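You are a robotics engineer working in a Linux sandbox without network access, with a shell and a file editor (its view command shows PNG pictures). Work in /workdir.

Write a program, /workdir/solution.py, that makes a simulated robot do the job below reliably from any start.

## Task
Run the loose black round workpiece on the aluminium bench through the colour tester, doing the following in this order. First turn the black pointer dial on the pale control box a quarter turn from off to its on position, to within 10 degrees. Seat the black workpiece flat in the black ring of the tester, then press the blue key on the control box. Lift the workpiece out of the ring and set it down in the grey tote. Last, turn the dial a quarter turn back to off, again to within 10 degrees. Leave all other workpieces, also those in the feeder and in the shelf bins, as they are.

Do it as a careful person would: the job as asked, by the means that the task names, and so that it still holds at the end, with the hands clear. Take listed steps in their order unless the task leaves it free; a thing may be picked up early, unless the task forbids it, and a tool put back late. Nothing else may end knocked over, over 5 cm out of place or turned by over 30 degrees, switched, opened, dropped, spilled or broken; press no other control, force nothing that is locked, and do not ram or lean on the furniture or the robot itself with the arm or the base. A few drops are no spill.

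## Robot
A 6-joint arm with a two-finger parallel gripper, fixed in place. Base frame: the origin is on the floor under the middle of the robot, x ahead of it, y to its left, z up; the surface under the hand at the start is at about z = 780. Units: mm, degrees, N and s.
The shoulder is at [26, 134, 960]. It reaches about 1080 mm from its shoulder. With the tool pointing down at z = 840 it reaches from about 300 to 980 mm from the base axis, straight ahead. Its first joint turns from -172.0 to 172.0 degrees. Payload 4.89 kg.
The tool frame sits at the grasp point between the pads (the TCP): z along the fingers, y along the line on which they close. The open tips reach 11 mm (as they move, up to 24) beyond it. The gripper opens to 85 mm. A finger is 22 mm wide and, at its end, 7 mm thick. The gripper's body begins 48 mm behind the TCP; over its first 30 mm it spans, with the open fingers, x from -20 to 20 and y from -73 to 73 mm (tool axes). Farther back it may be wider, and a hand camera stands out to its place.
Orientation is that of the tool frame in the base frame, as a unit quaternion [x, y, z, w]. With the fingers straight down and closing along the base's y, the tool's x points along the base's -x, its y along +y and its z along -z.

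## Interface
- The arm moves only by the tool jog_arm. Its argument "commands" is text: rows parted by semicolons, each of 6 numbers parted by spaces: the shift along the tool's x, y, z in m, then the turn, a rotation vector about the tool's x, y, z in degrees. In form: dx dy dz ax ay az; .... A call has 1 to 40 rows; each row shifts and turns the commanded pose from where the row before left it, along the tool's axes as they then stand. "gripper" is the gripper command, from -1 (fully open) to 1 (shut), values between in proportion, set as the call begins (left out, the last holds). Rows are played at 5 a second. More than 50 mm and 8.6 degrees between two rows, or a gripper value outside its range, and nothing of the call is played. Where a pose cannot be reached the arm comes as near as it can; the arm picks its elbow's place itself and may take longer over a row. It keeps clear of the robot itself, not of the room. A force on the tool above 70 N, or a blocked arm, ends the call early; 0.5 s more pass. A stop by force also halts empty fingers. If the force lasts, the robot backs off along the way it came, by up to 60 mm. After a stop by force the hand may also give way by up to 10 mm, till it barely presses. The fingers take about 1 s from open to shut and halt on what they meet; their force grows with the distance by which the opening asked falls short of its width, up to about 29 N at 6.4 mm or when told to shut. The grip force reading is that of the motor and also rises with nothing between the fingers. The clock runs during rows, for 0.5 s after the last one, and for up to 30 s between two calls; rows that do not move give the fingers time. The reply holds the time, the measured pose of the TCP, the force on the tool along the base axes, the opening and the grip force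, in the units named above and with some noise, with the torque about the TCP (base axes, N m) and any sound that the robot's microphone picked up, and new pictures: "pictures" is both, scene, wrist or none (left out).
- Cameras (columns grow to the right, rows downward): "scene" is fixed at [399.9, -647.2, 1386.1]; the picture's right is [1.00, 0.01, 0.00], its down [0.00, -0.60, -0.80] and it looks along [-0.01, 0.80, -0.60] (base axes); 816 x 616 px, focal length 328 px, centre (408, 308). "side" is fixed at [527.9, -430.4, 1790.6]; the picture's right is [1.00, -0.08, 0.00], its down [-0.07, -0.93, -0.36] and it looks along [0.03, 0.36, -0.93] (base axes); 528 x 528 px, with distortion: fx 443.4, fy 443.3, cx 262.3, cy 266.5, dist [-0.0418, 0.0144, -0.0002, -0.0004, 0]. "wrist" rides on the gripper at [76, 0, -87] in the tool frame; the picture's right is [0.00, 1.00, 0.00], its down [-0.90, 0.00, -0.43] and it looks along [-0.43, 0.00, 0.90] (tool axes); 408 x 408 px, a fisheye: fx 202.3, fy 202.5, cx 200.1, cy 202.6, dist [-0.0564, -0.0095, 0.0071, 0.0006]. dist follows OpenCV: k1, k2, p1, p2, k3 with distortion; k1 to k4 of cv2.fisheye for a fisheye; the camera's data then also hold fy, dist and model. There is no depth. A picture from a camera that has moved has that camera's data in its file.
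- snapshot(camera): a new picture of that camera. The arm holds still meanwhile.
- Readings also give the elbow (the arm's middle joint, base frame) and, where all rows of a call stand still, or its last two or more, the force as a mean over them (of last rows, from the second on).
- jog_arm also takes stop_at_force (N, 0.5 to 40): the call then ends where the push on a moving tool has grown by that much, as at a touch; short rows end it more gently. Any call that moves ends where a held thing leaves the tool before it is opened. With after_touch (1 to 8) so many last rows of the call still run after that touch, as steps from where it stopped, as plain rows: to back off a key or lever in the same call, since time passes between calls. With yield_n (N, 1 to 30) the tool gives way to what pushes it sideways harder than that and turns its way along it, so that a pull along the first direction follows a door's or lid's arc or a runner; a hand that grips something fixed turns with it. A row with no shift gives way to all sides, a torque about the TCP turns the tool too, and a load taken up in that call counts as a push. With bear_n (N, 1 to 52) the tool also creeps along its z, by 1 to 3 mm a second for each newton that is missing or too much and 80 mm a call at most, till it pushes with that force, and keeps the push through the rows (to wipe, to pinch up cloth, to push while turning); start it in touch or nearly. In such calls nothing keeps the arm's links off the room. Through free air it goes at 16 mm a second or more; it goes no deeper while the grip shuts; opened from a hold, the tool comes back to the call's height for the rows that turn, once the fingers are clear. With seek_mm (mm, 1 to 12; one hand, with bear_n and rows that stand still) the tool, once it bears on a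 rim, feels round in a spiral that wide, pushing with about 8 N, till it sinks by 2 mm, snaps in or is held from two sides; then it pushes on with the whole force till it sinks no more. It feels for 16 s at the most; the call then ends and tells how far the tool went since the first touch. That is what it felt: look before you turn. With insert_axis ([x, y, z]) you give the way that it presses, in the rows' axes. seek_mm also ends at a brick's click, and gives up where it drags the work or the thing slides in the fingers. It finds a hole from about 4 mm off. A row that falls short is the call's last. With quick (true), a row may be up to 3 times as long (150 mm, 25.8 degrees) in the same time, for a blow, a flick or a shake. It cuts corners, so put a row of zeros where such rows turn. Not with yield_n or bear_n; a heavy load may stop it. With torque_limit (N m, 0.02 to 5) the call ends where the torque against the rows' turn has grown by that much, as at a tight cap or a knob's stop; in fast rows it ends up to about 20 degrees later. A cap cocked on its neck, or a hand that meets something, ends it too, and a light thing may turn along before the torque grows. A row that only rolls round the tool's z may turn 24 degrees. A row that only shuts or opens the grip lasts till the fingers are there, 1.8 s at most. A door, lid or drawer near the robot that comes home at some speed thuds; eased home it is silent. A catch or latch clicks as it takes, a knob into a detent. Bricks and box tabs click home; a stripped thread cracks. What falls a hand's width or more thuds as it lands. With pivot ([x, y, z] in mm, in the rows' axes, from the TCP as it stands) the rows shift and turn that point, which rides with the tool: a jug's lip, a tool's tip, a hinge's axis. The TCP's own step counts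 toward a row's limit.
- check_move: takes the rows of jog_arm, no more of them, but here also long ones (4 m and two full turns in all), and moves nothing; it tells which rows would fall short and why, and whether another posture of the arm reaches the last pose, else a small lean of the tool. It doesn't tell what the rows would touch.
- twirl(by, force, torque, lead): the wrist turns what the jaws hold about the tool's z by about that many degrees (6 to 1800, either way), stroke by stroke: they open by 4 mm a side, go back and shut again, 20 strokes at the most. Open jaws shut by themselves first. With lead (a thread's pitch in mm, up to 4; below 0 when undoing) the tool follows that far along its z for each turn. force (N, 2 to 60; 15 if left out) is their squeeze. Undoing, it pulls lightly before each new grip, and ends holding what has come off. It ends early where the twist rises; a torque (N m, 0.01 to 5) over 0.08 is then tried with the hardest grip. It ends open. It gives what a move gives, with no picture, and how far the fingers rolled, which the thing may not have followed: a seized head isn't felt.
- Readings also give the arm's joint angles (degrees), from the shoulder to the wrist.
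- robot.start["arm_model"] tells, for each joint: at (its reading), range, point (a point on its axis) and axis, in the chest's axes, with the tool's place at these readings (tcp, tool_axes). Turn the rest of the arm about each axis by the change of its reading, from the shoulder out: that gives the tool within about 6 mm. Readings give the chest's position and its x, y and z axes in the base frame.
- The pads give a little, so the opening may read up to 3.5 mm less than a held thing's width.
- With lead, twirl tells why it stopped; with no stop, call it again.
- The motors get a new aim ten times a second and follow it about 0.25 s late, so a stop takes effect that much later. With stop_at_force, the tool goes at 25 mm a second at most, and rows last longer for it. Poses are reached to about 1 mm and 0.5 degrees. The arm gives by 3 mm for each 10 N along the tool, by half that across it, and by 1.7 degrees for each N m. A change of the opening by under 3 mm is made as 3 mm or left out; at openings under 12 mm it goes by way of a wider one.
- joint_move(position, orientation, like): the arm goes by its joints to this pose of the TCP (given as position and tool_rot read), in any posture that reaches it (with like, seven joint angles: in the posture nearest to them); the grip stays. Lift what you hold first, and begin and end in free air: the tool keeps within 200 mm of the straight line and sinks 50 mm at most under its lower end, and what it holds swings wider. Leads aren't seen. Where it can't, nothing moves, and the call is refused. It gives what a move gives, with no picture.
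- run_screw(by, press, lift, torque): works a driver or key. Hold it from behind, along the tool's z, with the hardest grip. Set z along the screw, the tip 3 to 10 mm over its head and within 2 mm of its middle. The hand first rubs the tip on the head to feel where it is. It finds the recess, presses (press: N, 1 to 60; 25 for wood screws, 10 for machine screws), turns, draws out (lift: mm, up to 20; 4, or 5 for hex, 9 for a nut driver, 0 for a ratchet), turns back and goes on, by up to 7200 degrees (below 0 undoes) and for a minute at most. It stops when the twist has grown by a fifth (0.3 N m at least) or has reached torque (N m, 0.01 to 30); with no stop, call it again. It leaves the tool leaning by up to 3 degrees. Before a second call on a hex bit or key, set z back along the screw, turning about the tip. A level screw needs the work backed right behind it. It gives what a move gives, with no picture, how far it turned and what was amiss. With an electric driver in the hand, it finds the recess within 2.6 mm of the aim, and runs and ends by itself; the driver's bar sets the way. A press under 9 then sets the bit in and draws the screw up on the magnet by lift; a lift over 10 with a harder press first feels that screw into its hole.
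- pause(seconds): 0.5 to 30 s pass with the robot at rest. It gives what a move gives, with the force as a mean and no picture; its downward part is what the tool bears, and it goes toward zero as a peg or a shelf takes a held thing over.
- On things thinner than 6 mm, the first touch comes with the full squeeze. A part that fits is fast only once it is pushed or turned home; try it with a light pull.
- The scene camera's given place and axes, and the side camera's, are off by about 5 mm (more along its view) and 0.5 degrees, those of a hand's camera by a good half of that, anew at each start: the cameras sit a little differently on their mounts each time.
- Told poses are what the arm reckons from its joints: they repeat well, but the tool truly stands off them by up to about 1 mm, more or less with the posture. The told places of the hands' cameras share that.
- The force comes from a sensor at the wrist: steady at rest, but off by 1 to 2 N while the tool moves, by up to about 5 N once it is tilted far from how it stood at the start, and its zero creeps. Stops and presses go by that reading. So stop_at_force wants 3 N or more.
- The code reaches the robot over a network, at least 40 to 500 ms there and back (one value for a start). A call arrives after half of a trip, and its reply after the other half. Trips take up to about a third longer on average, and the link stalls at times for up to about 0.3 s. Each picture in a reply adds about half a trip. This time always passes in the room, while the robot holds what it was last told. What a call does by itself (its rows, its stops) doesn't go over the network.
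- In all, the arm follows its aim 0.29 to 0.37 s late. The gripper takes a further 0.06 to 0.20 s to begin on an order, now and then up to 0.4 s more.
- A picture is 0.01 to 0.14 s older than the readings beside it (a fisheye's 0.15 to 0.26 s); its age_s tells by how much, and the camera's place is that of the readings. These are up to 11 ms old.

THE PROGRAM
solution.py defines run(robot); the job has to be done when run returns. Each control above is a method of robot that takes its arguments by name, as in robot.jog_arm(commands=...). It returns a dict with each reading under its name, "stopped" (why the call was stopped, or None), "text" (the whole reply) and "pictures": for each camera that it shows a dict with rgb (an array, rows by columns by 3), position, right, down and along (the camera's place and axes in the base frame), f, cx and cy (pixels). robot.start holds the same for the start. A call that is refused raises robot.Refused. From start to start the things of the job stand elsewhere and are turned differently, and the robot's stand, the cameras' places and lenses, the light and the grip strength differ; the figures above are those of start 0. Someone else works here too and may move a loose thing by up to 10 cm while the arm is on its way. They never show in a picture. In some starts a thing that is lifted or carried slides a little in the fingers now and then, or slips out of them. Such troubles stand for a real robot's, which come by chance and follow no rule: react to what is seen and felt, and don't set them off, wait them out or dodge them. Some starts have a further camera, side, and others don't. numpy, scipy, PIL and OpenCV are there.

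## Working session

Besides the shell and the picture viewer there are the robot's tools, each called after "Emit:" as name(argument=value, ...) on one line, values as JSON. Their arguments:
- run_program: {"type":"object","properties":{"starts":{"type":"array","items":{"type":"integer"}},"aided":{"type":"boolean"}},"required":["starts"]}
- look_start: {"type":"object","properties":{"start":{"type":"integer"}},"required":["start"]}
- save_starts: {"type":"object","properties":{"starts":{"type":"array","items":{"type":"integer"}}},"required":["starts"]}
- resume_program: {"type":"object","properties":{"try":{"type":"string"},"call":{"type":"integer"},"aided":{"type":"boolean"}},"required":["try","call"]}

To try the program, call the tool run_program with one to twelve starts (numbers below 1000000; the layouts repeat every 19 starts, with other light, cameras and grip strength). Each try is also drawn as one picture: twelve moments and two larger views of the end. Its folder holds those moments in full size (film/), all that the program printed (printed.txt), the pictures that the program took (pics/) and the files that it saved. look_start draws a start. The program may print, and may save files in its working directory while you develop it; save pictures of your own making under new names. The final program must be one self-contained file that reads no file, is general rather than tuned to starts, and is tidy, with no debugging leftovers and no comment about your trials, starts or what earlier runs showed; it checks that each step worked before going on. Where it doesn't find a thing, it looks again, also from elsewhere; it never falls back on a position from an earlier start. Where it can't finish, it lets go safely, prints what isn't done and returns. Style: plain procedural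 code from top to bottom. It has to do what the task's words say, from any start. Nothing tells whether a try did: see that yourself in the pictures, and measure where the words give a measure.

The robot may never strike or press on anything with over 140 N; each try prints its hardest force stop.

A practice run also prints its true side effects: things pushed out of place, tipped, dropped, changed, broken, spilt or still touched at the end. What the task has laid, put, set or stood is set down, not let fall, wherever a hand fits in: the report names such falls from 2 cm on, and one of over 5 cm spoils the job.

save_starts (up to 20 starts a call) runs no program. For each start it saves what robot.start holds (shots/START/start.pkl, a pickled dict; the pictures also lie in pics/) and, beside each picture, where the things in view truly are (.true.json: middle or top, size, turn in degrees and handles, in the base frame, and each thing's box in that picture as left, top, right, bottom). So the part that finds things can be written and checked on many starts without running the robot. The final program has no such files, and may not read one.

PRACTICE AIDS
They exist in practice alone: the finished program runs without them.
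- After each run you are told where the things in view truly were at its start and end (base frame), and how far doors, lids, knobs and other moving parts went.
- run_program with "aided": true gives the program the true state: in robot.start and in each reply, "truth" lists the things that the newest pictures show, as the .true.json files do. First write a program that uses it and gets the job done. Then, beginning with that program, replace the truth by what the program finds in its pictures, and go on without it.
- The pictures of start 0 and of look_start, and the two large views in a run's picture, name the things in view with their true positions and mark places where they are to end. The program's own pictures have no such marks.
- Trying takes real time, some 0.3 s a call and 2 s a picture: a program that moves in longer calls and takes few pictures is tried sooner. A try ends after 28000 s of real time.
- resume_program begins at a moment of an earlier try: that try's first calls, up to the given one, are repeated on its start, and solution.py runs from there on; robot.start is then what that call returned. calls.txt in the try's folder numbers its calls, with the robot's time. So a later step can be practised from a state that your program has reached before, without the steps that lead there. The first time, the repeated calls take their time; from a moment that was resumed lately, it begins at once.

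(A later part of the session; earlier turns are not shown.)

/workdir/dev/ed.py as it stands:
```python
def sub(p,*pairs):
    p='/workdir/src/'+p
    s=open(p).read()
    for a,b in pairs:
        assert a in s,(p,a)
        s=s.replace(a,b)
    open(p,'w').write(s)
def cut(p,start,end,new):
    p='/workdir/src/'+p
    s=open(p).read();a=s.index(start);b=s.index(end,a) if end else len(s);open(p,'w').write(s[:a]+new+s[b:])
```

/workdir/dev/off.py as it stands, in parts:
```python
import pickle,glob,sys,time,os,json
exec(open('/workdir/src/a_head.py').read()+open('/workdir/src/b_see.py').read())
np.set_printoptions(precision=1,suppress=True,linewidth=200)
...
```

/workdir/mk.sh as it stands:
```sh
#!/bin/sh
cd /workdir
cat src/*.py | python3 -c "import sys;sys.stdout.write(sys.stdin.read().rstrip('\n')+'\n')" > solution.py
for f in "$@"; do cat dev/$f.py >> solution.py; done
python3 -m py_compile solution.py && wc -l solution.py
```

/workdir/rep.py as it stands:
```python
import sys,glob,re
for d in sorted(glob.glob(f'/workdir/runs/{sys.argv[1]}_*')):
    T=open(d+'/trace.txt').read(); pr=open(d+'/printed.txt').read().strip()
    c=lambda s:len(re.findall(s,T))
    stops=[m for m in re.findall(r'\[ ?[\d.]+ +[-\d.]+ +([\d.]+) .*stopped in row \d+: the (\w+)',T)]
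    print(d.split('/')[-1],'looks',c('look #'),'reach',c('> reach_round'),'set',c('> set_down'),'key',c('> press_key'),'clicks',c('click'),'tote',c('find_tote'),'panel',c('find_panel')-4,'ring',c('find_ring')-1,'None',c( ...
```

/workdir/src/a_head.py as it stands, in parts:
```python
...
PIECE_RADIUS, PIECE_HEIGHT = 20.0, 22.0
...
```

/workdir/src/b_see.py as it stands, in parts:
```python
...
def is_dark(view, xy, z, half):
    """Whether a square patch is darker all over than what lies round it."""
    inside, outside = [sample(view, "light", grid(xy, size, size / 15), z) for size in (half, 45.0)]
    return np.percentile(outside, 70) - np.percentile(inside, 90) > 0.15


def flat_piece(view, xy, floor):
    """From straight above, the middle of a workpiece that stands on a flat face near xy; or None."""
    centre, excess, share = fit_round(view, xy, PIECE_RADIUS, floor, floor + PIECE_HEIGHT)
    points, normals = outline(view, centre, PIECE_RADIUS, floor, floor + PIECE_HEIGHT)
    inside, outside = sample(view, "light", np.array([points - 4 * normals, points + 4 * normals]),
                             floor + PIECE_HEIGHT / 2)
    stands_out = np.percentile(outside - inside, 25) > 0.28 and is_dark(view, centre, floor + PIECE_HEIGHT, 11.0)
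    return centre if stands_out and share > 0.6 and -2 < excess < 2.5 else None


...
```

View /workdir/v/m.png

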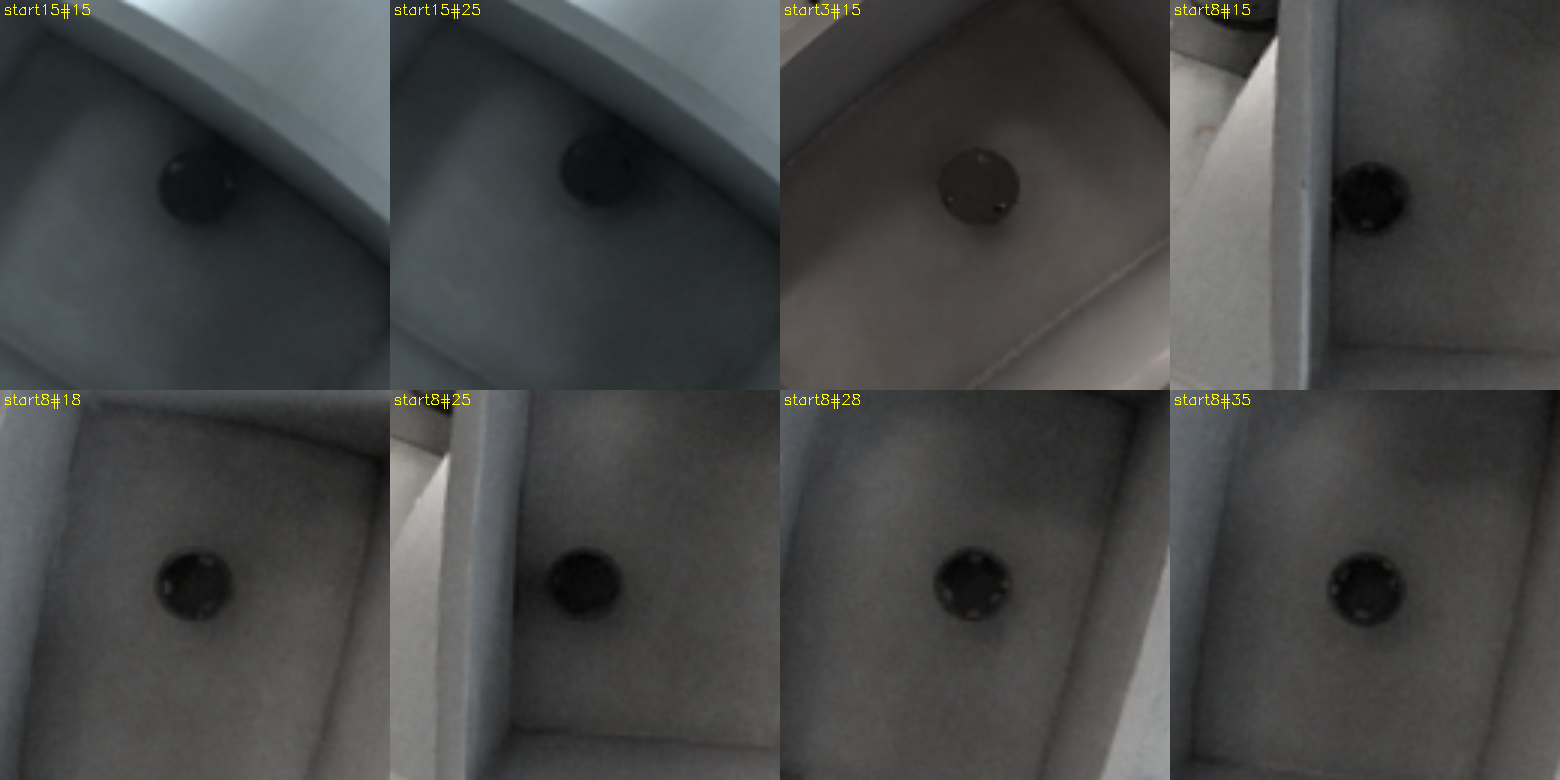

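```bash
cd /workdir && cat > /tmp/e.py <<'E'
exec(open('/workdir/dev/ed.py').read())
sub('b_see.py',('''    stands_out = np.percentile(outside - inside, 25) > 0.28 and is_dark(view, centre, floor + PIECE_HEIGHT, 11.0)
    return centre if stands_out and share > 0.6 and -2 < excess < 2.5 else None
''','''    distinct = share + min(np.percentile(outside - inside, 25), 0.3) > 0.83
    return centre if distinct and -2 < excess < 2.5 and is_dark(view, centre, floor + PIECE_HEIGHT, 11.0) else None
'''))
E
python3 /tmp/e.py; sed -i 's/^_SEED, _N = .*/_SEED, _N = 1, 4/' dev/drops2.py; ./mk.sh harness drops2
```

```text
1048 solution.py
```

Emit:
run_program(starts=[3,15,16], aided=true)

```text
start 3: the program ran to its end; ended at 222 s after 103 calls; force stops 0; side effects: piece black was dropped, not set down; round workpiece was let fall 15 cm into its place; picture: runs/014_start3/film.png
truly, at the start (base frame, mm): main switch middle [822.0, -218.0, 845.0], turned to 0.0 degrees (shut 0.0, open 90.0); round workpiece middle [402.0, 22.0, 791.0], turned 39.0 degrees; tester nest top [825.0, -10.0, 790.0], turned -90.0 degrees; TEST key middle [820.0, -316.0, 837.0], slid to -0.0 (shut 0.0, open 2.0); crate top [445.0, -271.0, 784.0], turned -100.0 degrees; grey tote middle [445.0, -271.0, 840.0], turned -100.0 degrees
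truly, at the end (base frame, mm): main switch middle [822.0, -218.0, 845.0], turned to 0.0 degrees (shut 0.0, open 90.0); round workpiece middle [442.0, -293.0, 795.0], turned -42.0 degrees; tester nest top [825.0, -10.0, 790.0], turned -90.0 degrees; TEST key middle [820.0, -316.0, 837.0], slid to -0.0 (shut 0.0, open 2.0); crate top [445.0, -271.0, 784.0], turned -100.0 degrees; grey tote middle [445.0, -271.0, 840.0], turned -100.0 degrees; marker cap middle [625.0, -269.0, 789.0], turned -93.0 degrees; sponge middle [670.0, -360.0, 796.0]; marker cap middle [625.0, -231.0, 789.0], turned -87.0 degrees; blue ink marker middle [678.0, -272.0, 787.0], turned -93.0 degrees; red ink marker middle [678.0, -228.0, 787.0], turned -87.0 degrees; emergency stop button middle [825.0, -368.0, 859.0], slid to 0.0 (shut 0.0, open 6.0); FEED key middle [820.0, -275.0, 837.0], slid to -0.0 (shut 0.0, open 2.0); pen test card middle [678.0, -70.0, 780.0], turned -88.0 degrees
truly, parts that move: main switch turns from 0 (shut) to 90 (open) degrees: 0 at the start, 0 to 0 on the way, 0 at the end; TEST key slides from 0 (shut) to 2 (open) mm: -0 at the start, -0 to -0 on the way, -0 at the end; FEED key slides from 0 (shut) to 2 (open) mm: -0 at the start, -0 to -0 on the way, -0 at the end; emergency stop button slides from 0 (shut) to 6 (open) mm: 0 at the start, 0 to 0 on the way, 0 at the end; feeder pusher slides from 0 (shut) to 75 (open) mm: 0 at the start, 0 to 0 on the way, 0 at the end

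start 15: the program ran to its end; ended at 308 s after 147 calls; force stops 0; side effects: piece black was dropped, not set down; round workpiece was let fall 15 cm into its place; picture: runs/014_start15/film.png
truly, at the start (base frame, mm): main switch middle [772.0, -268.0, 845.0], turned to 0.0 degrees (shut 0.0, open 90.0); round workpiece middle [344.0, 179.0, 791.0], turned 71.0 degrees; tester nest top [775.0, -60.0, 790.0], turned -90.0 degrees; TEST key middle [770.0, -366.0, 837.0], slid to -0.0 (shut 0.0, open 2.0); crate top [367.0, -312.0, 784.0], turned -6.0 degrees; marker cap middle [602.0, 60.0, 787.0], turned -83.0 degrees; round workpiece middle [450.0, 184.0, 791.0], turned -90.0 degrees; pen test card middle [628.0, -120.0, 780.0], turned -88.0 degrees
truly, at the end (base frame, mm): main switch middle [772.0, -268.0, 845.0], turned to 0.0 degrees (shut 0.0, open 90.0); round workpiece middle [360.0, -254.0, 795.0], turned 81.0 degrees; tester nest top [775.0, -60.0, 790.0], turned -90.0 degrees; TEST key middle [770.0, -366.0, 837.0], slid to -0.0 (shut 0.0, open 2.0); crate top [367.0, -312.0, 784.0], turned -6.0 degrees; round workpiece middle [930.0, -160.0, 856.0], turned -10.0 degrees; round workpiece middle [930.0, -160.0, 834.0], turned -50.0 degrees; feeder pusher middle [930.0, -237.0, 812.0], slid to 0.0 (shut 0.0, open 75.0); FEED key middle [770.0, -325.0, 837.0], slid to -0.0 (shut 0.0, open 2.0); pen test card middle [628.0, -120.0, 780.0], turned -88.0 degrees; marker cap middle [602.0, 60.0, 787.0], turned -83.0 degrees; red ink marker middle [628.0, -278.0, 787.0], turned -87.0 degrees; emergency stop button middle [775.0, -418.0, 859.0], slid to 0.0 (shut 0.0, open 6.0); blue ink marker middle [628.0, -322.0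, 787.0], turned -93.0 degrees; marker cap middle [575.0, -281.0, 789.0], turned -87.0 degrees
truly, parts that move: main switch turns from 0 (shut) to 90 (open) degrees: 0 at the start, 0 to 0 on the way, 0 at the end; TEST key slides from 0 (shut) to 2 (open) mm: -0 at the start, -0 to -0 on the way, -0 at the end; FEED key slides from 0 (shut) to 2 (open) mm: -0 at the start, -0 to -0 on the way, -0 at the end; emergency stop button slides from 0 (shut) to 6 (open) mm: 0 at the start, 0 to 0 on the way, 0 at the end; feeder pusher slides from 0 (shut) to 75 (open) mm: 0 at the start, 0 to 0 on the way, 0 at the end; clip handle turns from -1 (shut) to 23 (open) degrees: -1.1 at the start, -1.1 to -1.1 on the way, -1.1 at the end
Stopped: the black workpiece was not found.
Not done: set the workpiece in the tote.

start 16: the program ran to its end; ended at 211 s after 102 calls; force stops 0; side effects: piece black was dropped, not set down; round workpiece was let fall 14 cm into its place; picture: runs/014_start16/film.png
truly, at the start (base frame, mm): main switch middle [772.0, -218.0, 845.0], turned to 0.0 degrees (shut 0.0, open 90.0); round workpiece middle [391.0, 67.0, 791.0], turned -23.0 degrees; tester nest top [775.0, -10.0, 790.0], turned -90.0 degrees; TEST key middle [770.0, -316.0, 837.0], slid to -0.0 (shut 0.0, open 2.0); crate top [425.0, -250.0, 784.0], turned -90.0 degrees; round workpiece middle [485.0, 70.0, 791.0], turned -90.0 degrees; pen test card middle [628.0, -70.0, 780.0], turned -88.0 degrees; marker cap middle [602.0, 110.0, 787.0], turned -83.0 degrees; marker cap middle [575.0, -231.0, 789.0], turned -87.0 degrees; grey tote middle [425.0, -250.0, 840.0], turned -90.0 degrees; red ink marker middle [628.0, -228.0, 787.0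], turned -87.0 degrees; marker cap middle [575.0, -269.0, 789.0], turned -93.0 degrees; blue ink marker middle [628.0, -272.0, 787.0], turned -93.0 degrees; FEED key middle [770.0, -275.0, 837.0], slid to -0.0 (shut 0.0, open 2.0)
truly, at the end (base frame, mm): main switch middle [772.0, -218.0, 845.0], turned to 0.0 degrees (shut 0.0, open 90.0); round workpiece middle [423.0, -275.0, 795.0], turned -146.0 degrees; tester nest top [775.0, -10.0, 790.0], turned -90.0 degrees; TEST key middle [770.0, -316.0, 837.0], slid to -0.0 (shut 0.0, open 2.0); crate top [425.0, -250.0, 784.0], turned -90.0 degrees; grey tote middle [425.0, -250.0, 840.0], turned -90.0 degrees; marker cap middle [575.0, -269.0, 789.0], turned -93.0 degrees; sponge middle [620.0, -360.0, 796.0]; marker cap middle [575.0, -231.0, 789.0], turned -87.0 degrees; blue ink marker middle [628.0, -272.0, 787.0], turned -93.0 degrees; red ink marker middle [628.0, -228.0, 787.0], turned -87.0 degrees; emergency stop button middle [775.0, -368.0, 859.0], slid to 0.0 (shut 0.0, open 6.0); FEED key middle [770.0, -275.0, 837.0], slid to -0.0 (shut 0.0, open 2.0); pen test card middle [628.0, -70.0, 780.0], turned -88.0 degrees
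truly, parts that move: main switch turns from 0 (shut) to 90 (open) degrees: 0 at the start, 0 to 0 on the way, 0 at the end; TEST key slides from 0 (shut) to 2 (open) mm: -0 at the start, -0 to -0 on the way, -0 at the end; FEED key slides from 0 (shut) to 2 (open) mm: -0 at the start, -0 to -0 on the way, -0 at the end; emergency stop button slides from 0 (shut) to 6 (open) mm: 0 at the start, 0 to 0 on the way, 0 at the end; feeder pusher slides from 0 (shut) to 75 (open) mm: 0 at the start, 0 to 0 on the way, 0 at the end; top bench drawer unit drawer slides from 0 (shut) to 455 (open) mm: 0 at the start, 0 to 0 on the way, 0 at the end
```

```bash
cd /workdir && ./mk.sh harness
```

```text
1016 solution.py
```

Emit:
run_program(starts=[1001,1002,1003,1004,1005,1006,1007,1008,1009,1010])

```text
start 1001: the program ran to its end; ended at 204 s after 93 calls; force stops 0; side effects: none; picture: runs/015_start1001/film.png
truly, at the start (base frame, mm): main switch middle [822.0, -318.0, 845.0], turned to 0.0 degrees (shut 0.0, open 90.0); round workpiece middle [345.0, 57.0, 791.0], turned -83.0 degrees; tester nest top [825.0, -110.0, 790.0], turned -90.0 degrees; TEST key middle [820.0, -416.0, 837.0], slid to -0.0 (shut 0.0, open 2.0); crate top [440.0, -177.0, 784.0], turned -90.0 degrees
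truly, at the end (base frame, mm): main switch middle [822.0, -318.0, 845.0], turned to 0.1 degrees (shut 0.0, open 90.0); round workpiece middle [440.0, -195.0, 795.0], turned -78.0 degrees; tester nest top [825.0, -110.0, 790.0], turned -90.0 degrees; TEST key middle [820.0, -416.0, 837.0], slid to -0.0 (shut 0.0, open 2.0); crate top [440.0, -177.0, 784.0], turned -90.0 degrees; FEED key middle [820.0, -375.0, 837.0], slid to -0.0 (shut 0.0, open 2.0); emergency stop button middle [825.0, -468.0, 859.0], slid to 0.0 (shut 0.0, open 6.0); round workpiece middle [980.0, -210.0, 856.0], turned -10.0 degrees; feeder pusher middle [980.0, -287.0, 812.0], slid to 0.0 (shut 0.0, open 75.0); round workpiece middle [980.0, -210.0, 834.0], turned -50.0 degrees; red ink marker middle [678.0, -328.0, 787.0], turned -87.0 degrees; blue ink marker middle [678.0, -372.0, 787.0], turned -93.0 degrees; marker cap middle [625.0, -331.0, 789.0], turned -87.0 degrees; sponge middle [670.0, -460.0, 796.0]; marker cap middle [625.0, -369.0, 789.0], turned -93.0 degrees; pen test card middle [678.0, -170.0, 780.0], turned -88.0 degrees
truly, parts that move: main switch turns from 0 (shut) to 90 (open) degrees: 0 at the start, 0 to 90 on the way, 0.1 at the end; TEST key slides from 0 (shut) to 2 (open) mm: -0 at the start, -0 to 1.3 on the way, -0 at the end; FEED key slides from 0 (shut) to 2 (open) mm: -0 at the start, -0 to -0 on the way, -0 at the end; emergency stop button slides from 0 (shut) to 6 (open) mm: 0 at the start, 0 to 0 on the way, 0 at the end; feeder pusher slides from 0 (shut) to 75 (open) mm: 0 at the start, 0 to 0 on the way, 0 at the end

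start 1002: the program ran to its end; ended at 211 s after 93 calls; force stops 0; side effects: none; picture: runs/015_start1002/film.png
truly, at the start (base frame, mm): main switch middle [772.0, -268.0, 845.0], turned to 0.0 degrees (shut 0.0, open 90.0); round workpiece middle [274.0, 151.0, 791.0], turned 159.0 degrees; tester nest top [775.0, -60.0, 790.0], turned -90.0 degrees; TEST key middle [770.0, -366.0, 837.0], slid to -0.0 (shut 0.0, open 2.0); crate top [352.0, -195.0, 784.0], turned -73.0 degrees; round workpiece middle [450.0, 172.0, 791.0], turned -90.0 degrees; marker cap middle [602.0, 60.0, 787.0], turned -83.0 degrees
truly, at the end (base frame, mm): main switch middle [772.0, -268.0, 845.0], turned to 0.2 degrees (shut 0.0, open 90.0); round workpiece middle [359.0, -214.0, 795.0], turned -131.0 degrees; tester nest top [775.0, -60.0, 790.0], turned -90.0 degrees; TEST key middle [770.0, -366.0, 837.0], slid to -0.0 (shut 0.0, open 2.0); crate top [352.0, -195.0, 784.0], turned -73.0 degrees; FEED key middle [770.0, -325.0, 837.0], slid to -0.0 (shut 0.0, open 2.0); emergency stop button middle [775.0, -418.0, 859.0], slid to 0.0 (shut 0.0, open 6.0); round workpiece middle [930.0, -160.0, 856.0], turned -10.0 degrees; feeder pusher middle [930.0, -237.0, 812.0], slid to 0.0 (shut 0.0, open 75.0); round workpiece middle [930.0, -160.0, 834.0], turned -50.0 degrees; red ink marker middle [628.0, -278.0, 787.0], turned -87.0 degrees; blue ink marker middle [628.0, -322.0, 787.0], turned -93.0 degrees; marker cap middle [575.0, -281.0, 789.0], turned -87.0 degrees; sponge middle [620.0, -410.0, 796.0]; marker cap middle [575.0, -319.0, 789.0], turned -93.0 degrees; pen test card middle [628.0, -120.0, 780.0], turned -88.0 degrees
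truly, parts that move: main switch turns from 0 (shut) to 90 (open) degrees: 0 at the start, 0 to 90 on the way, 0.2 at the end; TEST key slides from 0 (shut) to 2 (open) mm: -0 at the start, -0 to 1.5 on the way, -0 at the end; FEED key slides from 0 (shut) to 2 (open) mm: -0 at the start, -0 to -0 on the way, -0 at the end; emergency stop button slides from 0 (shut) to 6 (open) mm: 0 at the start, 0 to 0 on the way, 0 at the end; feeder pusher slides from 0 (shut) to 75 (open) mm: 0 at the start, 0 to 0 on the way, 0 at the end

start 1003: the program ran to its end; ended at 215 s after 102 calls; force stops 0; side effects: none; picture: runs/015_start1003/film.png
truly, at the start (base frame, mm): main switch middle [772.0, -268.0, 845.0], turned to 0.0 degrees (shut 0.0, open 90.0); round workpiece middle [344.0, 179.0, 791.0], turned 71.0 degrees; tester nest top [775.0, -60.0, 790.0], turned -90.0 degrees; TEST key middle [770.0, -366.0, 837.0], slid to -0.0 (shut 0.0, open 2.0); crate top [367.0, -312.0, 784.0], turned -6.0 degrees; grey tote middle [367.0, -312.0, 840.0], turned -6.0 degrees; marker cap middle [575.0, -281.0, 789.0], turned -87.0 degrees; pen test card middle [628.0, -120.0, 780.0], turned -88.0 degrees; marker cap middle [575.0, -319.0, 789.0], turned -93.0 degrees; red ink marker middle [628.0, -278.0, 787.0], turned -87.0 degrees; blue ink marker middle [628.0, -322.0, 787.0], turned -93.0 degrees; marker cap middle [602.0, 60.0, 787.0], turned -83.0 degrees; sponge middle [620.0, -410.0, 796.0]
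truly, at the end (base frame, mm): main switch middle [772.0, -268.0, 845.0], turned to 0.0 degrees (shut 0.0, open 90.0); round workpiece middle [386.0, -316.0, 795.0], turned 152.0 degrees; tester nest top [775.0, -60.0, 790.0], turned -90.0 degrees; TEST key middle [770.0, -366.0, 837.0], slid to -0.0 (shut 0.0, open 2.0); crate top [367.0, -312.0, 784.0], turned -6.0 degrees; FEED key middle [770.0, -325.0, 837.0], slid to -0.0 (shut 0.0, open 2.0); emergency stop button middle [775.0, -418.0, 859.0], slid to 0.0 (shut 0.0, open 6.0); round workpiece middle [930.0, -160.0, 856.0], turned -10.0 degrees; feeder pusher middle [930.0, -237.0, 812.0], slid to 0.0 (shut 0.0, open 75.0); round workpiece middle [930.0, -160.0, 834.0], turned -50.0 degrees; red ink marker middle [628.0, -278.0, 787.0], turned -87.0 degrees; blue ink marker middle [628.0, -322.0, 787.0], turned -93.0 degrees; sponge middle [620.0, -410.0, 796.0]; marker cap middle [575.0, -281.0, 789.0], turned -87.0 degrees; marker cap middle [575.0, -319.0, 789.0], turned -93.0 degrees; pen test card middle [628.0, -120.0, 780.0], turned -88.0 degrees
truly, parts that move: main switch turns from 0 (shut) to 90 (open) degrees: 0 at the start, 0 to 90 on the way, 0 at the end; TEST key slides from 0 (shut) to 2 (open) mm: -0 at the start, -0 to 1.5 on the way, -0 at the end; FEED key slides from 0 (shut) to 2 (open) mm: -0 at the start, -0 to -0 on the way, -0 at the end; emergency stop button slides from 0 (shut) to 6 (open) mm: 0 at the start, 0 to 0 on the way, 0 at the end; feeder pusher slides from 0 (shut) to 75 (open) mm: 0 at the start, 0 to 0 on the way, 0 at the end

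start 1004: the program ran to its end; ended at 186 s after 91 calls; force stops 0; side effects: none; picture: runs/015_start1004/film.png
truly, at the start (base frame, mm): main switch middle [772.0, -218.0, 845.0], turned to 0.0 degrees (shut 0.0, open 90.0); round workpiece middle [391.0, 67.0, 791.0], turned -23.0 degrees; tester nest top [775.0, -10.0, 790.0], turned -90.0 degrees; TEST key middle [770.0, -316.0, 837.0], slid to -0.0 (shut 0.0, open 2.0); crate top [425.0, -250.0, 784.0], turned -90.0 degrees; grey tote middle [425.0, -250.0, 840.0], turned -90.0 degrees; marker cap middle [575.0, -231.0, 789.0], turned -87.0 degrees; marker cap middle [575.0, -269.0, 789.0], turned -93.0 degrees; red ink marker middle [628.0, -228.0, 787.0], turned -87.0 degrees; blue ink marker middle [628.0, -272.0, 787.0], turned -93.0 degrees; FEED key middle [770.0, -275.0, 837.0], slid to -0.0 (shut 0.0, open 2.0); emergency stop button middle [775.0, -368.0, 859.0], slid to 0.0 (shut 0.0, open 6.0); sponge middle [620.0, -360.0, 796.0]; pen test card middle [628.0, -70.0, 780.0], turned -88.0 degrees
truly, at the end (base frame, mm): main switch middle [772.0, -218.0, 845.0], turned to 0.0 degrees (shut 0.0, open 90.0); round workpiece middle [425.0, -270.0, 795.0], turned -19.0 degrees; tester nest top [775.0, -10.0, 790.0], turned -90.0 degrees; TEST key middle [770.0, -316.0, 837.0], slid to -0.0 (shut 0.0, open 2.0); crate top [425.0, -250.0, 784.0], turned -90.0 degrees; FEED key middle [770.0, -275.0, 837.0], slid to -0.0 (shut 0.0, open 2.0); emergency stop button middle [775.0, -368.0, 859.0], slid to 0.0 (shut 0.0, open 6.0); round workpiece middle [930.0, -110.0, 856.0], turned -10.0 degrees; feeder pusher middle [930.0, -187.0, 812.0], slid to 0.0 (shut 0.0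, open 75.0); round workpiece middle [930.0, -110.0, 834.0], turned -50.0 degrees; red ink marker middle [628.0, -228.0, 787.0], turned -87.0 degrees; blue ink marker middle [628.0, -272.0, 787.0], turned -93.0 degrees; sponge middle [620.0, -360.0, 796.0]; marker cap middle [575.0, -231.0, 789.0], turned -87.0 degrees; marker cap middle [575.0, -269.0, 789.0], turned -93.0 degrees; pen test card middle [628.0, -70.0, 780.0], turned -88.0 degrees
truly, parts that move: main switch turns from 0 (shut) to 90 (open) degrees: 0 at the start, 0 to 90 on the way, 0 at the end; TEST key slides from 0 (shut) to 2 (open) mm: -0 at the start, -0 to 1.5 on the way, -0 at the end; FEED key slides from 0 (shut) to 2 (open) mm: -0 at the start, -0 to -0 on the way, -0 at the end; emergency stop button slides from 0 (shut) to 6 (open) mm: 0 at the start, 0 to 0 on the way, 0 at the end; feeder pusher slides from 0 (shut) to 75 (open) mm: 0 at the start, 0 to 0 on the way, 0 at the end; top bench drawer unit drawer slides from 0 (shut) to 455 (open) mm: 0 at the start, 0 to 0 on the way, 0 at the end

start 1005: the program ran to its end; ended at 206 s after 102 calls; force stops 0; side effects: none; picture: runs/015_start1005/film.png
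truly, at the start (base frame, mm): main switch middle [772.0, -268.0, 845.0], turned to 0.0 degrees (shut 0.0, open 90.0); round workpiece middle [523.0, -47.0, 791.0], turned 16.0 degrees; tester nest top [775.0, -60.0, 790.0], turned -90.0 degrees; TEST key middle [770.0, -366.0, 837.0], slid to -0.0 (shut 0.0, open 2.0); crate top [415.0, -331.0, 784.0], turned -82.0 degrees; grey tote middle [415.0, -331.0, 840.0], turned -82.0 degrees
truly, at the end (base frame, mm): main switch middle [772.0, -268.0, 845.0], turned to 0.3 degrees (shut 0.0, open 90.0); round workpiece middle [419.0, -350.0, 795.0], turned 28.0 degrees; tester nest top [775.0, -60.0, 790.0], turned -90.0 degrees; TEST key middle [770.0, -366.0, 837.0], slid to -0.0 (shut 0.0, open 2.0); crate top [415.0, -331.0, 784.0], turned -82.0 degrees; FEED key middle [770.0, -325.0, 837.0], slid to -0.0 (shut 0.0, open 2.0); emergency stop button middle [775.0, -418.0, 859.0], slid to 0.0 (shut 0.0, open 6.0); round workpiece middle [930.0, -160.0, 856.0], turned -10.0 degrees; feeder pusher middle [930.0, -237.0, 812.0], slid to 0.0 (shut 0.0, open 75.0); round workpiece middle [930.0, -160.0, 834.0], turned -50.0 degrees; red ink marker middle [628.0, -278.0, 787.0], turned -87.0 degrees; blue ink marker middle [628.0, -322.0, 787.0], turned -93.0 degrees; round workpiece middle [930.0, -160.0, 811.0], turned -90.0 degrees; sponge middle [620.0, -410.0, 796.0]; marker cap middle [575.0, -281.0, 789.0], turned -87.0 degrees; marker cap middle [575.0, -319.0, 789.0], turned -93.0 degrees
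truly, parts that move: main switch turns from 0 (shut) to 90 (open) degrees: 0 at the start, 0 to 90 on the way, 0.3 at the end; TEST key slides from 0 (shut) to 2 (open) mm: -0 at the start, -0 to 1.5 on the way, -0 at the end; FEED key slides from 0 (shut) to 2 (open) mm: -0 at the start, -0 to -0 on the way, -0 at the end; emergency stop button slides from 0 (shut) to 6 (open) mm: 0 at the start, 0 to 0 on the way, 0 at the end; feeder pusher slides from 0 (shut) to 75 (open) mm: 0 at the start, 0 to 0 on the way, 0 at the end

start 1006: the program ran to its end; ended at 188 s after 93 calls; force stops 0; side effects: none; picture: runs/015_start1006/film.png
truly, at the start (base frame, mm): main switch middle [772.0, -268.0, 845.0], turned to 0.0 degrees (shut 0.0, open 90.0); round workpiece middle [363.0, 232.0, 791.0], turned -27.0 degrees; tester nest top [775.0, -60.0, 790.0], turned -90.0 degrees; TEST key middle [770.0, -366.0, 837.0], slid to -0.0 (shut 0.0, open 2.0); crate top [352.0, -309.0, 784.0], turned -92.0 degrees; grey tote middle [352.0, -309.0, 840.0], turned -92.0 degrees; sponge middle [620.0, -410.0, 796.0]; marker cap middle [575.0, -319.0, 789.0], turned -93.0 degrees; marker cap middle [575.0, -281.0, 789.0], turned -87.0 degrees
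truly, at the end (base frame, mm): main switch middle [772.0, -268.0, 845.0], turned to -0.0 degrees (shut 0.0, open 90.0); round workpiece middle [352.0, -328.0, 795.0], turned -31.0 degrees; tester nest top [775.0, -60.0, 790.0], turned -90.0 degrees; TEST key middle [770.0, -366.0, 837.0], slid to -0.0 (shut 0.0, open 2.0); crate top [352.0, -309.0, 784.0], turned -92.0 degrees; FEED key middle [770.0, -325.0, 837.0], slid to -0.0 (shut 0.0, open 2.0); emergency stop button middle [775.0, -418.0, 859.0], slid to 0.0 (shut 0.0, open 6.0); round workpiece middle [930.0, -160.0, 856.0], turned -10.0 degrees; feeder pusher middle [930.0, -237.0, 812.0], slid to 0.0 (shut 0.0, open 75.0); round workpiece middle [930.0, -160.0, 834.0], turned -50.0 degrees; red ink marker middle [628.0, -278.0, 787.0], turned -87.0 degrees; blue ink marker middle [628.0, -322.0, 787.0], turned -93.0 degrees; marker cap middle [575.0, -281.0, 789.0], turned -87.0 degrees; sponge middle [620.0, -410.0, 796.0]; marker cap middle [575.0, -319.0, 789.0], turned -93.0 degrees; pen test card middle [628.0, -120.0, 780.0], turned -88.0 degrees
truly, parts that move: main switch turns from 0 (shut) to 90 (open) degrees: 0 at the start, 0 to 90 on the way, -0 at the end; TEST key slides from 0 (shut) to 2 (open) mm: -0 at the start, -0 to 1.5 on the way, -0 at the end; FEED key slides from 0 (shut) to 2 (open) mm: -0 at the start, -0 to -0 on the way, -0 at the end; emergency stop button slides from 0 (shut) to 6 (open) mm: 0 at the start, 0 to 0 on the way, 0 at the end; feeder pusher slides from 0 (shut) to 75 (open) mm: 0 at the start, 0 to 0 on the way, 0 at the end

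start 1007: the program ran to its end; ended at 214 s after 91 calls; force stops 0; side effects: none; picture: runs/015_start1007/film.png
truly, at the start (base frame, mm): main switch middle [822.0, -218.0, 845.0], turned to 0.0 degrees (shut 0.0, open 90.0); round workpiece middle [472.0, 202.0, 791.0], turned -81.0 degrees; tester nest top [825.0, -10.0, 790.0], turned -90.0 degrees; TEST key middle [820.0, -316.0, 837.0], slid to -0.0 (shut 0.0, open 2.0); crate top [404.0, -283.0, 784.0], turned 90.0 degrees; grey tote middle [404.0, -283.0, 840.0], turned 90.0 degrees
truly, at the end (base frame, mm): main switch middle [822.0, -218.0, 845.0], turned to -0.0 degrees (shut 0.0, open 90.0); round workpiece middle [403.0, -303.0, 795.0], turned -79.0 degrees; tester nest top [825.0, -10.0, 790.0], turned -90.0 degrees; TEST key middle [820.0, -316.0, 837.0], slid to -0.0 (shut 0.0, open 2.0); crate top [404.0, -283.0, 784.0], turned 90.0 degrees; FEED key middle [820.0, -275.0, 837.0], slid to -0.0 (shut 0.0, open 2.0); emergency stop button middle [825.0, -368.0, 859.0], slid to 0.0 (shut 0.0, open 6.0); round workpiece middle [980.0, -110.0, 856.0], turned -10.0 degrees; feeder pusher middle [980.0, -187.0, 812.0], slid to 0.0 (shut 0.0, open 75.0); round workpiece middle [980.0, -110.0, 834.0], turned -50.0 degrees; red ink marker middle [678.0, -228.0, 787.0], turned -87.0 degrees; blue ink marker middle [678.0, -272.0, 787.0], turned -93.0 degrees; round workpiece middle [980.0, -110.0, 811.0], turned -90.0 degrees; marker cap middle [625.0, -231.0, 789.0], turned -87.0 degrees; sponge middle [670.0, -360.0, 796.0]; marker cap middle [625.0, -269.0, 789.0], turned -93.0 degrees
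truly, parts that move: main switch turns from 0 (shut) to 90 (open) degrees: 0 at the start, 0 to 89.9 on the way, -0 at the end; TEST key slides from 0 (shut) to 2 (open) mm: -0 at the start, -0 to 1.5 on the way, -0 at the end; FEED key slides from 0 (shut) to 2 (open) mm: -0 at the start, -0 to -0 on the way, -0 at the end; emergency stop button slides from 0 (shut) to 6 (open) mm: 0 at the start, 0 to 0 on the way, 0 at the end; feeder pusher slides from 0 (shut) to 75 (open) mm: 0 at the start, 0 to 0 on the way, 0 at the end

start 1008: the program ran to its end; ended at 286 s after 123 calls; force stops 0; side effects: piece black was dropped, not set down; round workpiece was let fall 12 cm into its place; picture: runs/015_start1008/film.png
truly, at the start (base frame, mm): main switch middle [822.0, -268.0, 845.0], turned to 0.0 degrees (shut 0.0, open 90.0); round workpiece middle [535.0, 184.0, 791.0], turned -126.0 degrees; tester nest top [825.0, -60.0, 790.0], turned -90.0 degrees; TEST key middle [820.0, -366.0, 837.0], slid to -0.0 (shut 0.0, open 2.0); crate top [459.0, -258.0, 784.0], turned -99.0 degrees; round workpiece middle [500.0, 59.0, 791.0], turned -90.0 degrees; marker cap middle [652.0, 60.0, 787.0], turned -83.0 degrees
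truly, at the end (base frame, mm): main switch middle [822.0, -268.0, 845.0], turned to 0.0 degrees (shut 0.0, open 90.0); round workpiece middle [472.0, -261.0, 795.0], turned -156.0 degrees; tester nest top [825.0, -60.0, 790.0], turned -90.0 degrees; TEST key middle [820.0, -366.0, 837.0], slid to -0.0 (shut 0.0, open 2.0); crate top [459.0, -258.0, 784.0], turned -99.0 degrees; FEED key middle [820.0, -325.0, 837.0], slid to -0.0 (shut 0.0, open 2.0); emergency stop button middle [825.0, -418.0, 859.0], slid to 0.0 (shut 0.0, open 6.0); round workpiece middle [980.0, -160.0, 856.0], turned -10.0 degrees; feeder pusher middle [980.0, -237.0, 812.0], slid to 0.0 (shut 0.0, open 75.0); round workpiece middle [980.0, -160.0, 834.0], turned -50.0 degrees; red ink marker middle [678.0, -278.0, 787.0], turned -87.0 degrees; blue ink marker middle [678.0, -322.0, 787.0], turned -93.0 degrees; sponge middle [670.0, -410.0, 796.0]; marker cap middle [625.0, -281.0, 789.0], turned -87.0 degrees; marker cap middle [625.0, -319.0, 789.0], turned -93.0 degrees; pen test card middle [678.0, -120.0, 780.0], turned -88.0 degrees
truly, parts that move: main switch turns from 0 (shut) to 90 (open) degrees: 0 at the start, 0 to 90 on the way, 0 at the end; TEST key slides from 0 (shut) to 2 (open) mm: -0 at the start, -0 to 1.5 on the way, -0 at the end; FEED key slides from 0 (shut) to 2 (open) mm: -0 at the start, -0 to -0 on the way, -0 at the end; emergency stop button slides from 0 (shut) to 6 (open) mm: 0 at the start, 0 to 0 on the way, 0 at the end; feeder pusher slides from 0 (shut) to 75 (open) mm: 0 at the start, 0 to 0 on the way, 0 at the end; clip handle turns from -1 (shut) to 23 (open) degrees: -1.1 at the start, -1.1 to -1.1 on the way, -1.1 at the end
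Stopped: the workpiece was not seen to stand in the tote.
Not done: set the workpiece in the tote.

start 1009: the program ran to its end; ended at 187 s after 93 calls; force stops 0; side effects: none; picture: runs/015_start1009/film.png
truly, at the start (base frame, mm): main switch middle [822.0, -268.0, 845.0], turned to 0.0 degrees (shut 0.0, open 90.0); round workpiece middle [562.0, -36.0, 791.0], turned 153.0 degrees; tester nest top [825.0, -60.0, 790.0], turned -90.0 degrees; TEST key middle [820.0, -366.0, 837.0], slid to -0.0 (shut 0.0, open 2.0); crate top [380.0, -352.0, 784.0], turned -92.0 degrees; round workpiece middle [500.0, -41.0, 791.0], turned -90.0 degrees
truly, at the end (base frame, mm): main switch middle [822.0, -268.0, 845.0], turned to 0.0 degrees (shut 0.0, open 90.0); round workpiece middle [380.0, -370.0, 795.0], turned 147.0 degrees; tester nest top [825.0, -60.0, 790.0], turned -90.0 degrees; TEST key middle [820.0, -366.0, 837.0], slid to -0.0 (shut 0.0, open 2.0); crate top [380.0, -352.0, 784.0], turned -92.0 degrees; FEED key middle [820.0, -325.0, 837.0], slid to -0.0 (shut 0.0, open 2.0); emergency stop button middle [825.0, -418.0, 859.0], slid to 0.0 (shut 0.0, open 6.0); round workpiece middle [980.0, -160.0, 856.0], turned -10.0 degrees; feeder pusher middle [980.0, -237.0, 812.0], slid to 0.0 (shut 0.0, open 75.0); round workpiece middle [980.0, -160.0, 834.0], turned -50.0 degrees; red ink marker middle [678.0, -278.0, 787.0], turned -87.0 degrees; blue ink marker middle [678.0, -322.0, 787.0], turned -93.0 degrees; sponge middle [670.0, -410.0, 796.0]; marker cap middle [625.0, -281.0, 789.0], turned -87.0 degrees; marker cap middle [625.0, -319.0, 789.0], turned -93.0 degrees; pen test card middle [678.0, -120.0,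 780.0], turned -88.0 degrees
truly, parts that move: main switch turns from 0 (shut) to 90 (open) degrees: 0 at the start, 0 to 90 on the way, 0 at the end; TEST key slides from 0 (shut) to 2 (open) mm: -0 at the start, -0 to 1.5 on the way, -0 at the end; FEED key slides from 0 (shut) to 2 (open) mm: -0 at the start, -0 to -0 on the way, -0 at the end; emergency stop button slides from 0 (shut) to 6 (open) mm: 0 at the start, 0 to 0 on the way, 0 at the end; feeder pusher slides from 0 (shut) to 75 (open) mm: 0 at the start, 0 to 0 on the way, 0 at the end

start 1010: the program ran to its end; ended at 184 s after 93 calls; force stops 0; side effects: none; picture: runs/015_start1010/film.png
truly, at the start (base frame, mm): main switch middle [822.0, -218.0, 845.0], turned to 0.0 degrees (shut 0.0, open 90.0); round workpiece middle [402.0, 22.0, 791.0], turned 39.0 degrees; tester nest top [825.0, -10.0, 790.0], turned -90.0 degrees; TEST key middle [820.0, -316.0, 837.0], slid to -0.0 (shut 0.0, open 2.0); crate top [445.0, -271.0, 784.0], turned -100.0 degrees; grey tote middle [445.0, -271.0, 840.0], turned -100.0 degrees; marker cap middle [625.0, -269.0, 789.0], turned -93.0 degrees; marker cap middle [625.0, -231.0, 789.0], turned -87.0 degrees; sponge middle [670.0, -360.0, 796.0]
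truly, at the end (base frame, mm): main switch middle [822.0, -218.0, 845.0], turned to 0.0 degrees (shut 0.0, open 90.0); round workpiece middle [442.0, -290.0, 795.0], turned 27.0 degrees; tester nest top [825.0, -10.0, 790.0], turned -90.0 degrees; TEST key middle [820.0, -316.0, 837.0], slid to -0.0 (shut 0.0, open 2.0); crate top [445.0, -271.0, 784.0], turned -100.0 degrees; FEED key middle [820.0, -275.0, 837.0], slid to -0.0 (shut 0.0, open 2.0); emergency stop button middle [825.0, -368.0, 859.0], slid to 0.0 (shut 0.0, open 6.0); round workpiece middle [980.0, -110.0, 856.0], turned -10.0 degrees; feeder pusher middle [980.0, -187.0, 812.0], slid to 0.0 (shut 0.0, open 75.0); round workpiece middle [980.0, -110.0, 834.0], turned -50.0 degrees; red ink marker middle [678.0, -228.0, 787.0], turned -87.0 degrees; blue ink marker middle [678.0, -272.0, 787.0], turned -93.0 degrees; sponge middle [670.0, -360.0, 796.0]; marker cap middle [625.0, -231.0, 789.0], turned -87.0 degrees; marker cap middle [625.0, -269.0, 789.0], turned -93.0 degrees; pen test card middle [678.0, -70.0, 780.0], turned -88.0 degrees
truly, parts that move: main switch turns from 0 (shut) to 90 (open) degrees: 0 at the start, 0 to 90 on the way, 0 at the end; TEST key slides from 0 (shut) to 2 (open) mm: -0 at the start, -0 to 1.3 on the way, -0 at the end; FEED key slides from 0 (shut) to 2 (open) mm: -0 at the start, -0 to -0 on the way, -0 at the end; emergency stop button slides from 0 (shut) to 6 (open) mm: 0 at the start, 0 to 0 on the way, 0 at the end; feeder pusher slides from 0 (shut) to 75 (open) mm: 0 at the start, 0 to 0 on the way, 0 at the end; top bench drawer unit drawer slides from 0 (shut) to 455 (open) mm: 0 at the start, 0 to 0 on the way, 0 at the end
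```

```bash
cd /workdir && python3 rep.py 015 | cut -c1-260; awk '/> put_in_tote/,/> withdraw/' runs/015_start1008/trace.txt | sed 's/^ *//' | cut -c1-175 | sed -n 12,75p
```

```text
015_start1001 looks 25 reach 2 set 2 key 1 clicks 3 tote 1 panel 1 ring 2 None 0 stops 819.6f 860.4f 815.f lamp ['0.40', '0.91'] grasp ['-91. 0.', '-91. 0.'] 
015_start1002 looks 25 reach 2 set 2 key 1 clicks 3 tote 1 panel 1 ring 2 None 0 stops 819.4f 860.1f 814.9f lamp ['0.38', '0.96'] grasp ['-147. 0.', '-87. 0.'] 
015_start1003 looks 28 reach 3 set 2 key 1 clicks 3 tote 1 panel 1 ring 2 None 0 stops 818.9f 859.7f 815.6f lamp ['0.35', '0.98'] grasp ['-87. 0.', '-87. 0.', '-87. 0.'] 
015_start1004 looks 24 reach 2 set 2 key 1 clicks 3 tote 1 panel 1 ring 1 None 0 stops 819.5f 860.3f 814.9f lamp ['0.44', '1.09'] grasp ['-92. 0.', '-92. 0.'] 
015_start1005 looks 28 reach 3 set 2 key 1 clicks 3 tote 1 panel 1 ring 2 None 0 stops 821.6f 860.4f 815.f lamp ['0.45', '0.97'] grasp ['-92. 0.', '-92. -10.', '-92. 0.'] 
015_start1006 looks 25 reach 2 set 2 key 1 clicks 3 tote 1 panel 1 ring 2 None 0 stops 819.9f 860.6f 814.6f lamp ['0.44', '0.93'] grasp ['-90. 0.', '-90. 0.'] 
015_start1007 looks 24 reach 2 set 2 key 1 clicks 3 tote 1 panel 1 ring 1 None 0 stops 821.5f 861.1f 817.2f lamp ['0.40', '0.93'] grasp ['-89. 0.', '-89. 0.'] 
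015_start1008 looks 41 reach 2 set 1 key 1 clicks 3 tote 7 panel 1 ring 2 None 0 stops 820.f 860.9f 922.8f lamp ['0.39', '0.99'] grasp ['-92. 0.', '-92. 0.'] Stopped: the workpiece was not seen to stand in the tote.
Not done: set the workpiece in the tote.
015_start1009 looks 25 reach 2 set 2 key 1 clicks 3 tote 1 panel 1 ring 2 None 0 stops 820.6f 860.5f 814.7f lamp ['0.39', '1.02'] grasp ['-90. 0.', '-90. 0.'] 
015_start1010 looks 25 reach 2 set 2 key 1 clicks 3 tote 1 panel 1 ring 2 None 0 stops 819.8f 860.9f 814.5f lamp ['0.41', '1.04'] grasp ['-88. 0.', '-88. 0.'] 
c66 t154 [826.  -62.2 820.1 -91.8   0.    0.2] w 56.3 F [-0.4, -0.4, 0.3]  
look #20
is_dark view#20 [826.2 -62.3 790. ] 801.00 12.00 = True [0.0s]
< reach_round True
c68 t156 [826.1 -62.2 820.3 -91.8   0.    0.2] w 39.7 F [-0.3, -0.5, 0.4]  
> carry  [695.2 -61.5] -91.93
c69 t158 [826.2 -62.1 848.7 -91.8   0.    0.2] w 39.7 F [-0.5, 0.1, -0.8]  
c70 t160 [695.5 -61.2 848.5 -92.3   0.1  -0.2] w 39.7 F [0.1, -1.0, -0.1]  
< carry True
c71 t166 [ 454.3 -294.1  965.1  -98.6   -0.    -0.2] w 39.7 F [-0.4, -0.3, -0.4]  
look #21
> locate_tote 
c73 t170 [ 467.9 -189.6 1150.2  -25.3    0.2   -0.2] w 39.7 F [-0.7, -1.5, -0.6]  
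look #22
find_tote view#22 = [ 462.7 -258.3   80.2] [2.6s]
c75 t175 [ 537.3 -271.2 1069.9  -10.    -0.2    0. ] w 39.7 F [-0.2, -0.4, 0.1]  
look #23
> pick_up 
c77 t180 [ 454.  -294.6  965.7  -98.5    0.2   -0. ] w 39.7 F [0.0, -0.2, 0.1]  
look #24
> locate_tote 
c79 t184 [ 468.1 -190.2 1150.3  -25.1    0.2   -0.2] w 39.7 F [-0.1, -0.6, -0.9]  
look #25
find_tote view#25 = [ 462.4 -258.5   80.6] [2.3s]
c81 t189 [ 537.7 -270.5 1070.3   -9.5   -0.1   -0.3] w 39.7 F [-0.4, -0.2, 0.2]  
look #26
> pick_up 
c83 t193 [ 454.4 -295.4  965.4  -98.5    0.     0.3] w 39.7 F [-0.3, -0.5, 0.1]  
look #27
> locate_tote 
c85 t198 [ 468.  -189.9 1149.8  -25.     0.     0.2] w 39.7 F [-0.4, -0.9, -0.9]  
look #28
find_tote view#28 = [ 464.5 -259.    80. ] [2.3s]
c87 t203 [ 539.6 -271.8 1070.7  -10.     0.3   -0. ] w 39.7 F [-0.2, -0.1, -0.5]  
look #29
> pick_up 
c89 t207 [ 454.6 -295.4  964.6  -98.7   -0.1   -0.1] w 39.7 F [-0.1, -0.5, 0.5]  
look #30
> locate_tote 
c91 t212 [ 467.5 -190.6 1150.1  -25.4   -0.1   -0.2] w 39.7 F [-0.7, -0.4, -0.8]  
look #31
find_tote view#31 = [ 464.4 -259.1   79.9] [2.4s]
c93 t217 [ 538.9 -272.9 1070.   -10.2    0.1   -0. ] w 39.7 F [-0.3, -0.2, -1.1]  
look #32
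> pick_up 
c95 t221 [ 454.5 -294.4  964.3  -98.6    0.4   -0.1] w 39.7 F [0.1, -0.5, -0.4]  
look #33
> locate_tote 
c97 t225 [ 467.  -190.2 1149.5  -25.     0.1   -0.2] w 39.7 F [-0.6, -1.3, -0.5]  
look #34
find_tote view#34 = [ 464.3 -259.1   80. ] [2.7s]
c99 t231 [ 538.6 -272.6 1069.5  -10.    -0.1   -0.1] w 39.7 F [-0.6, -0.9, -0.1]  
look #35
> pick_up 
c101 t236 [ 454.3 -294.6  965.3  -98.5    0.2   -0.1] w 39.7 F [-0.1, -0.6, -0.4]  
look #36
> locate_tote 
c103 t240 [ 467.7 -189.5 1149.8  -25.    -0.1    0. ] w 39.0 F [-0.3, -0.8, -0.3]  
look #37
find_tote view#37 = [ 461.8 -258.7   80.4] [1.5s]
c105 t244 [ 536.2 -271.7 1070.2   -9.9   -0.    -0.1] w 39.0 F [-0.5, 0.1, -0.4]  
look #38
> withdraw 
```

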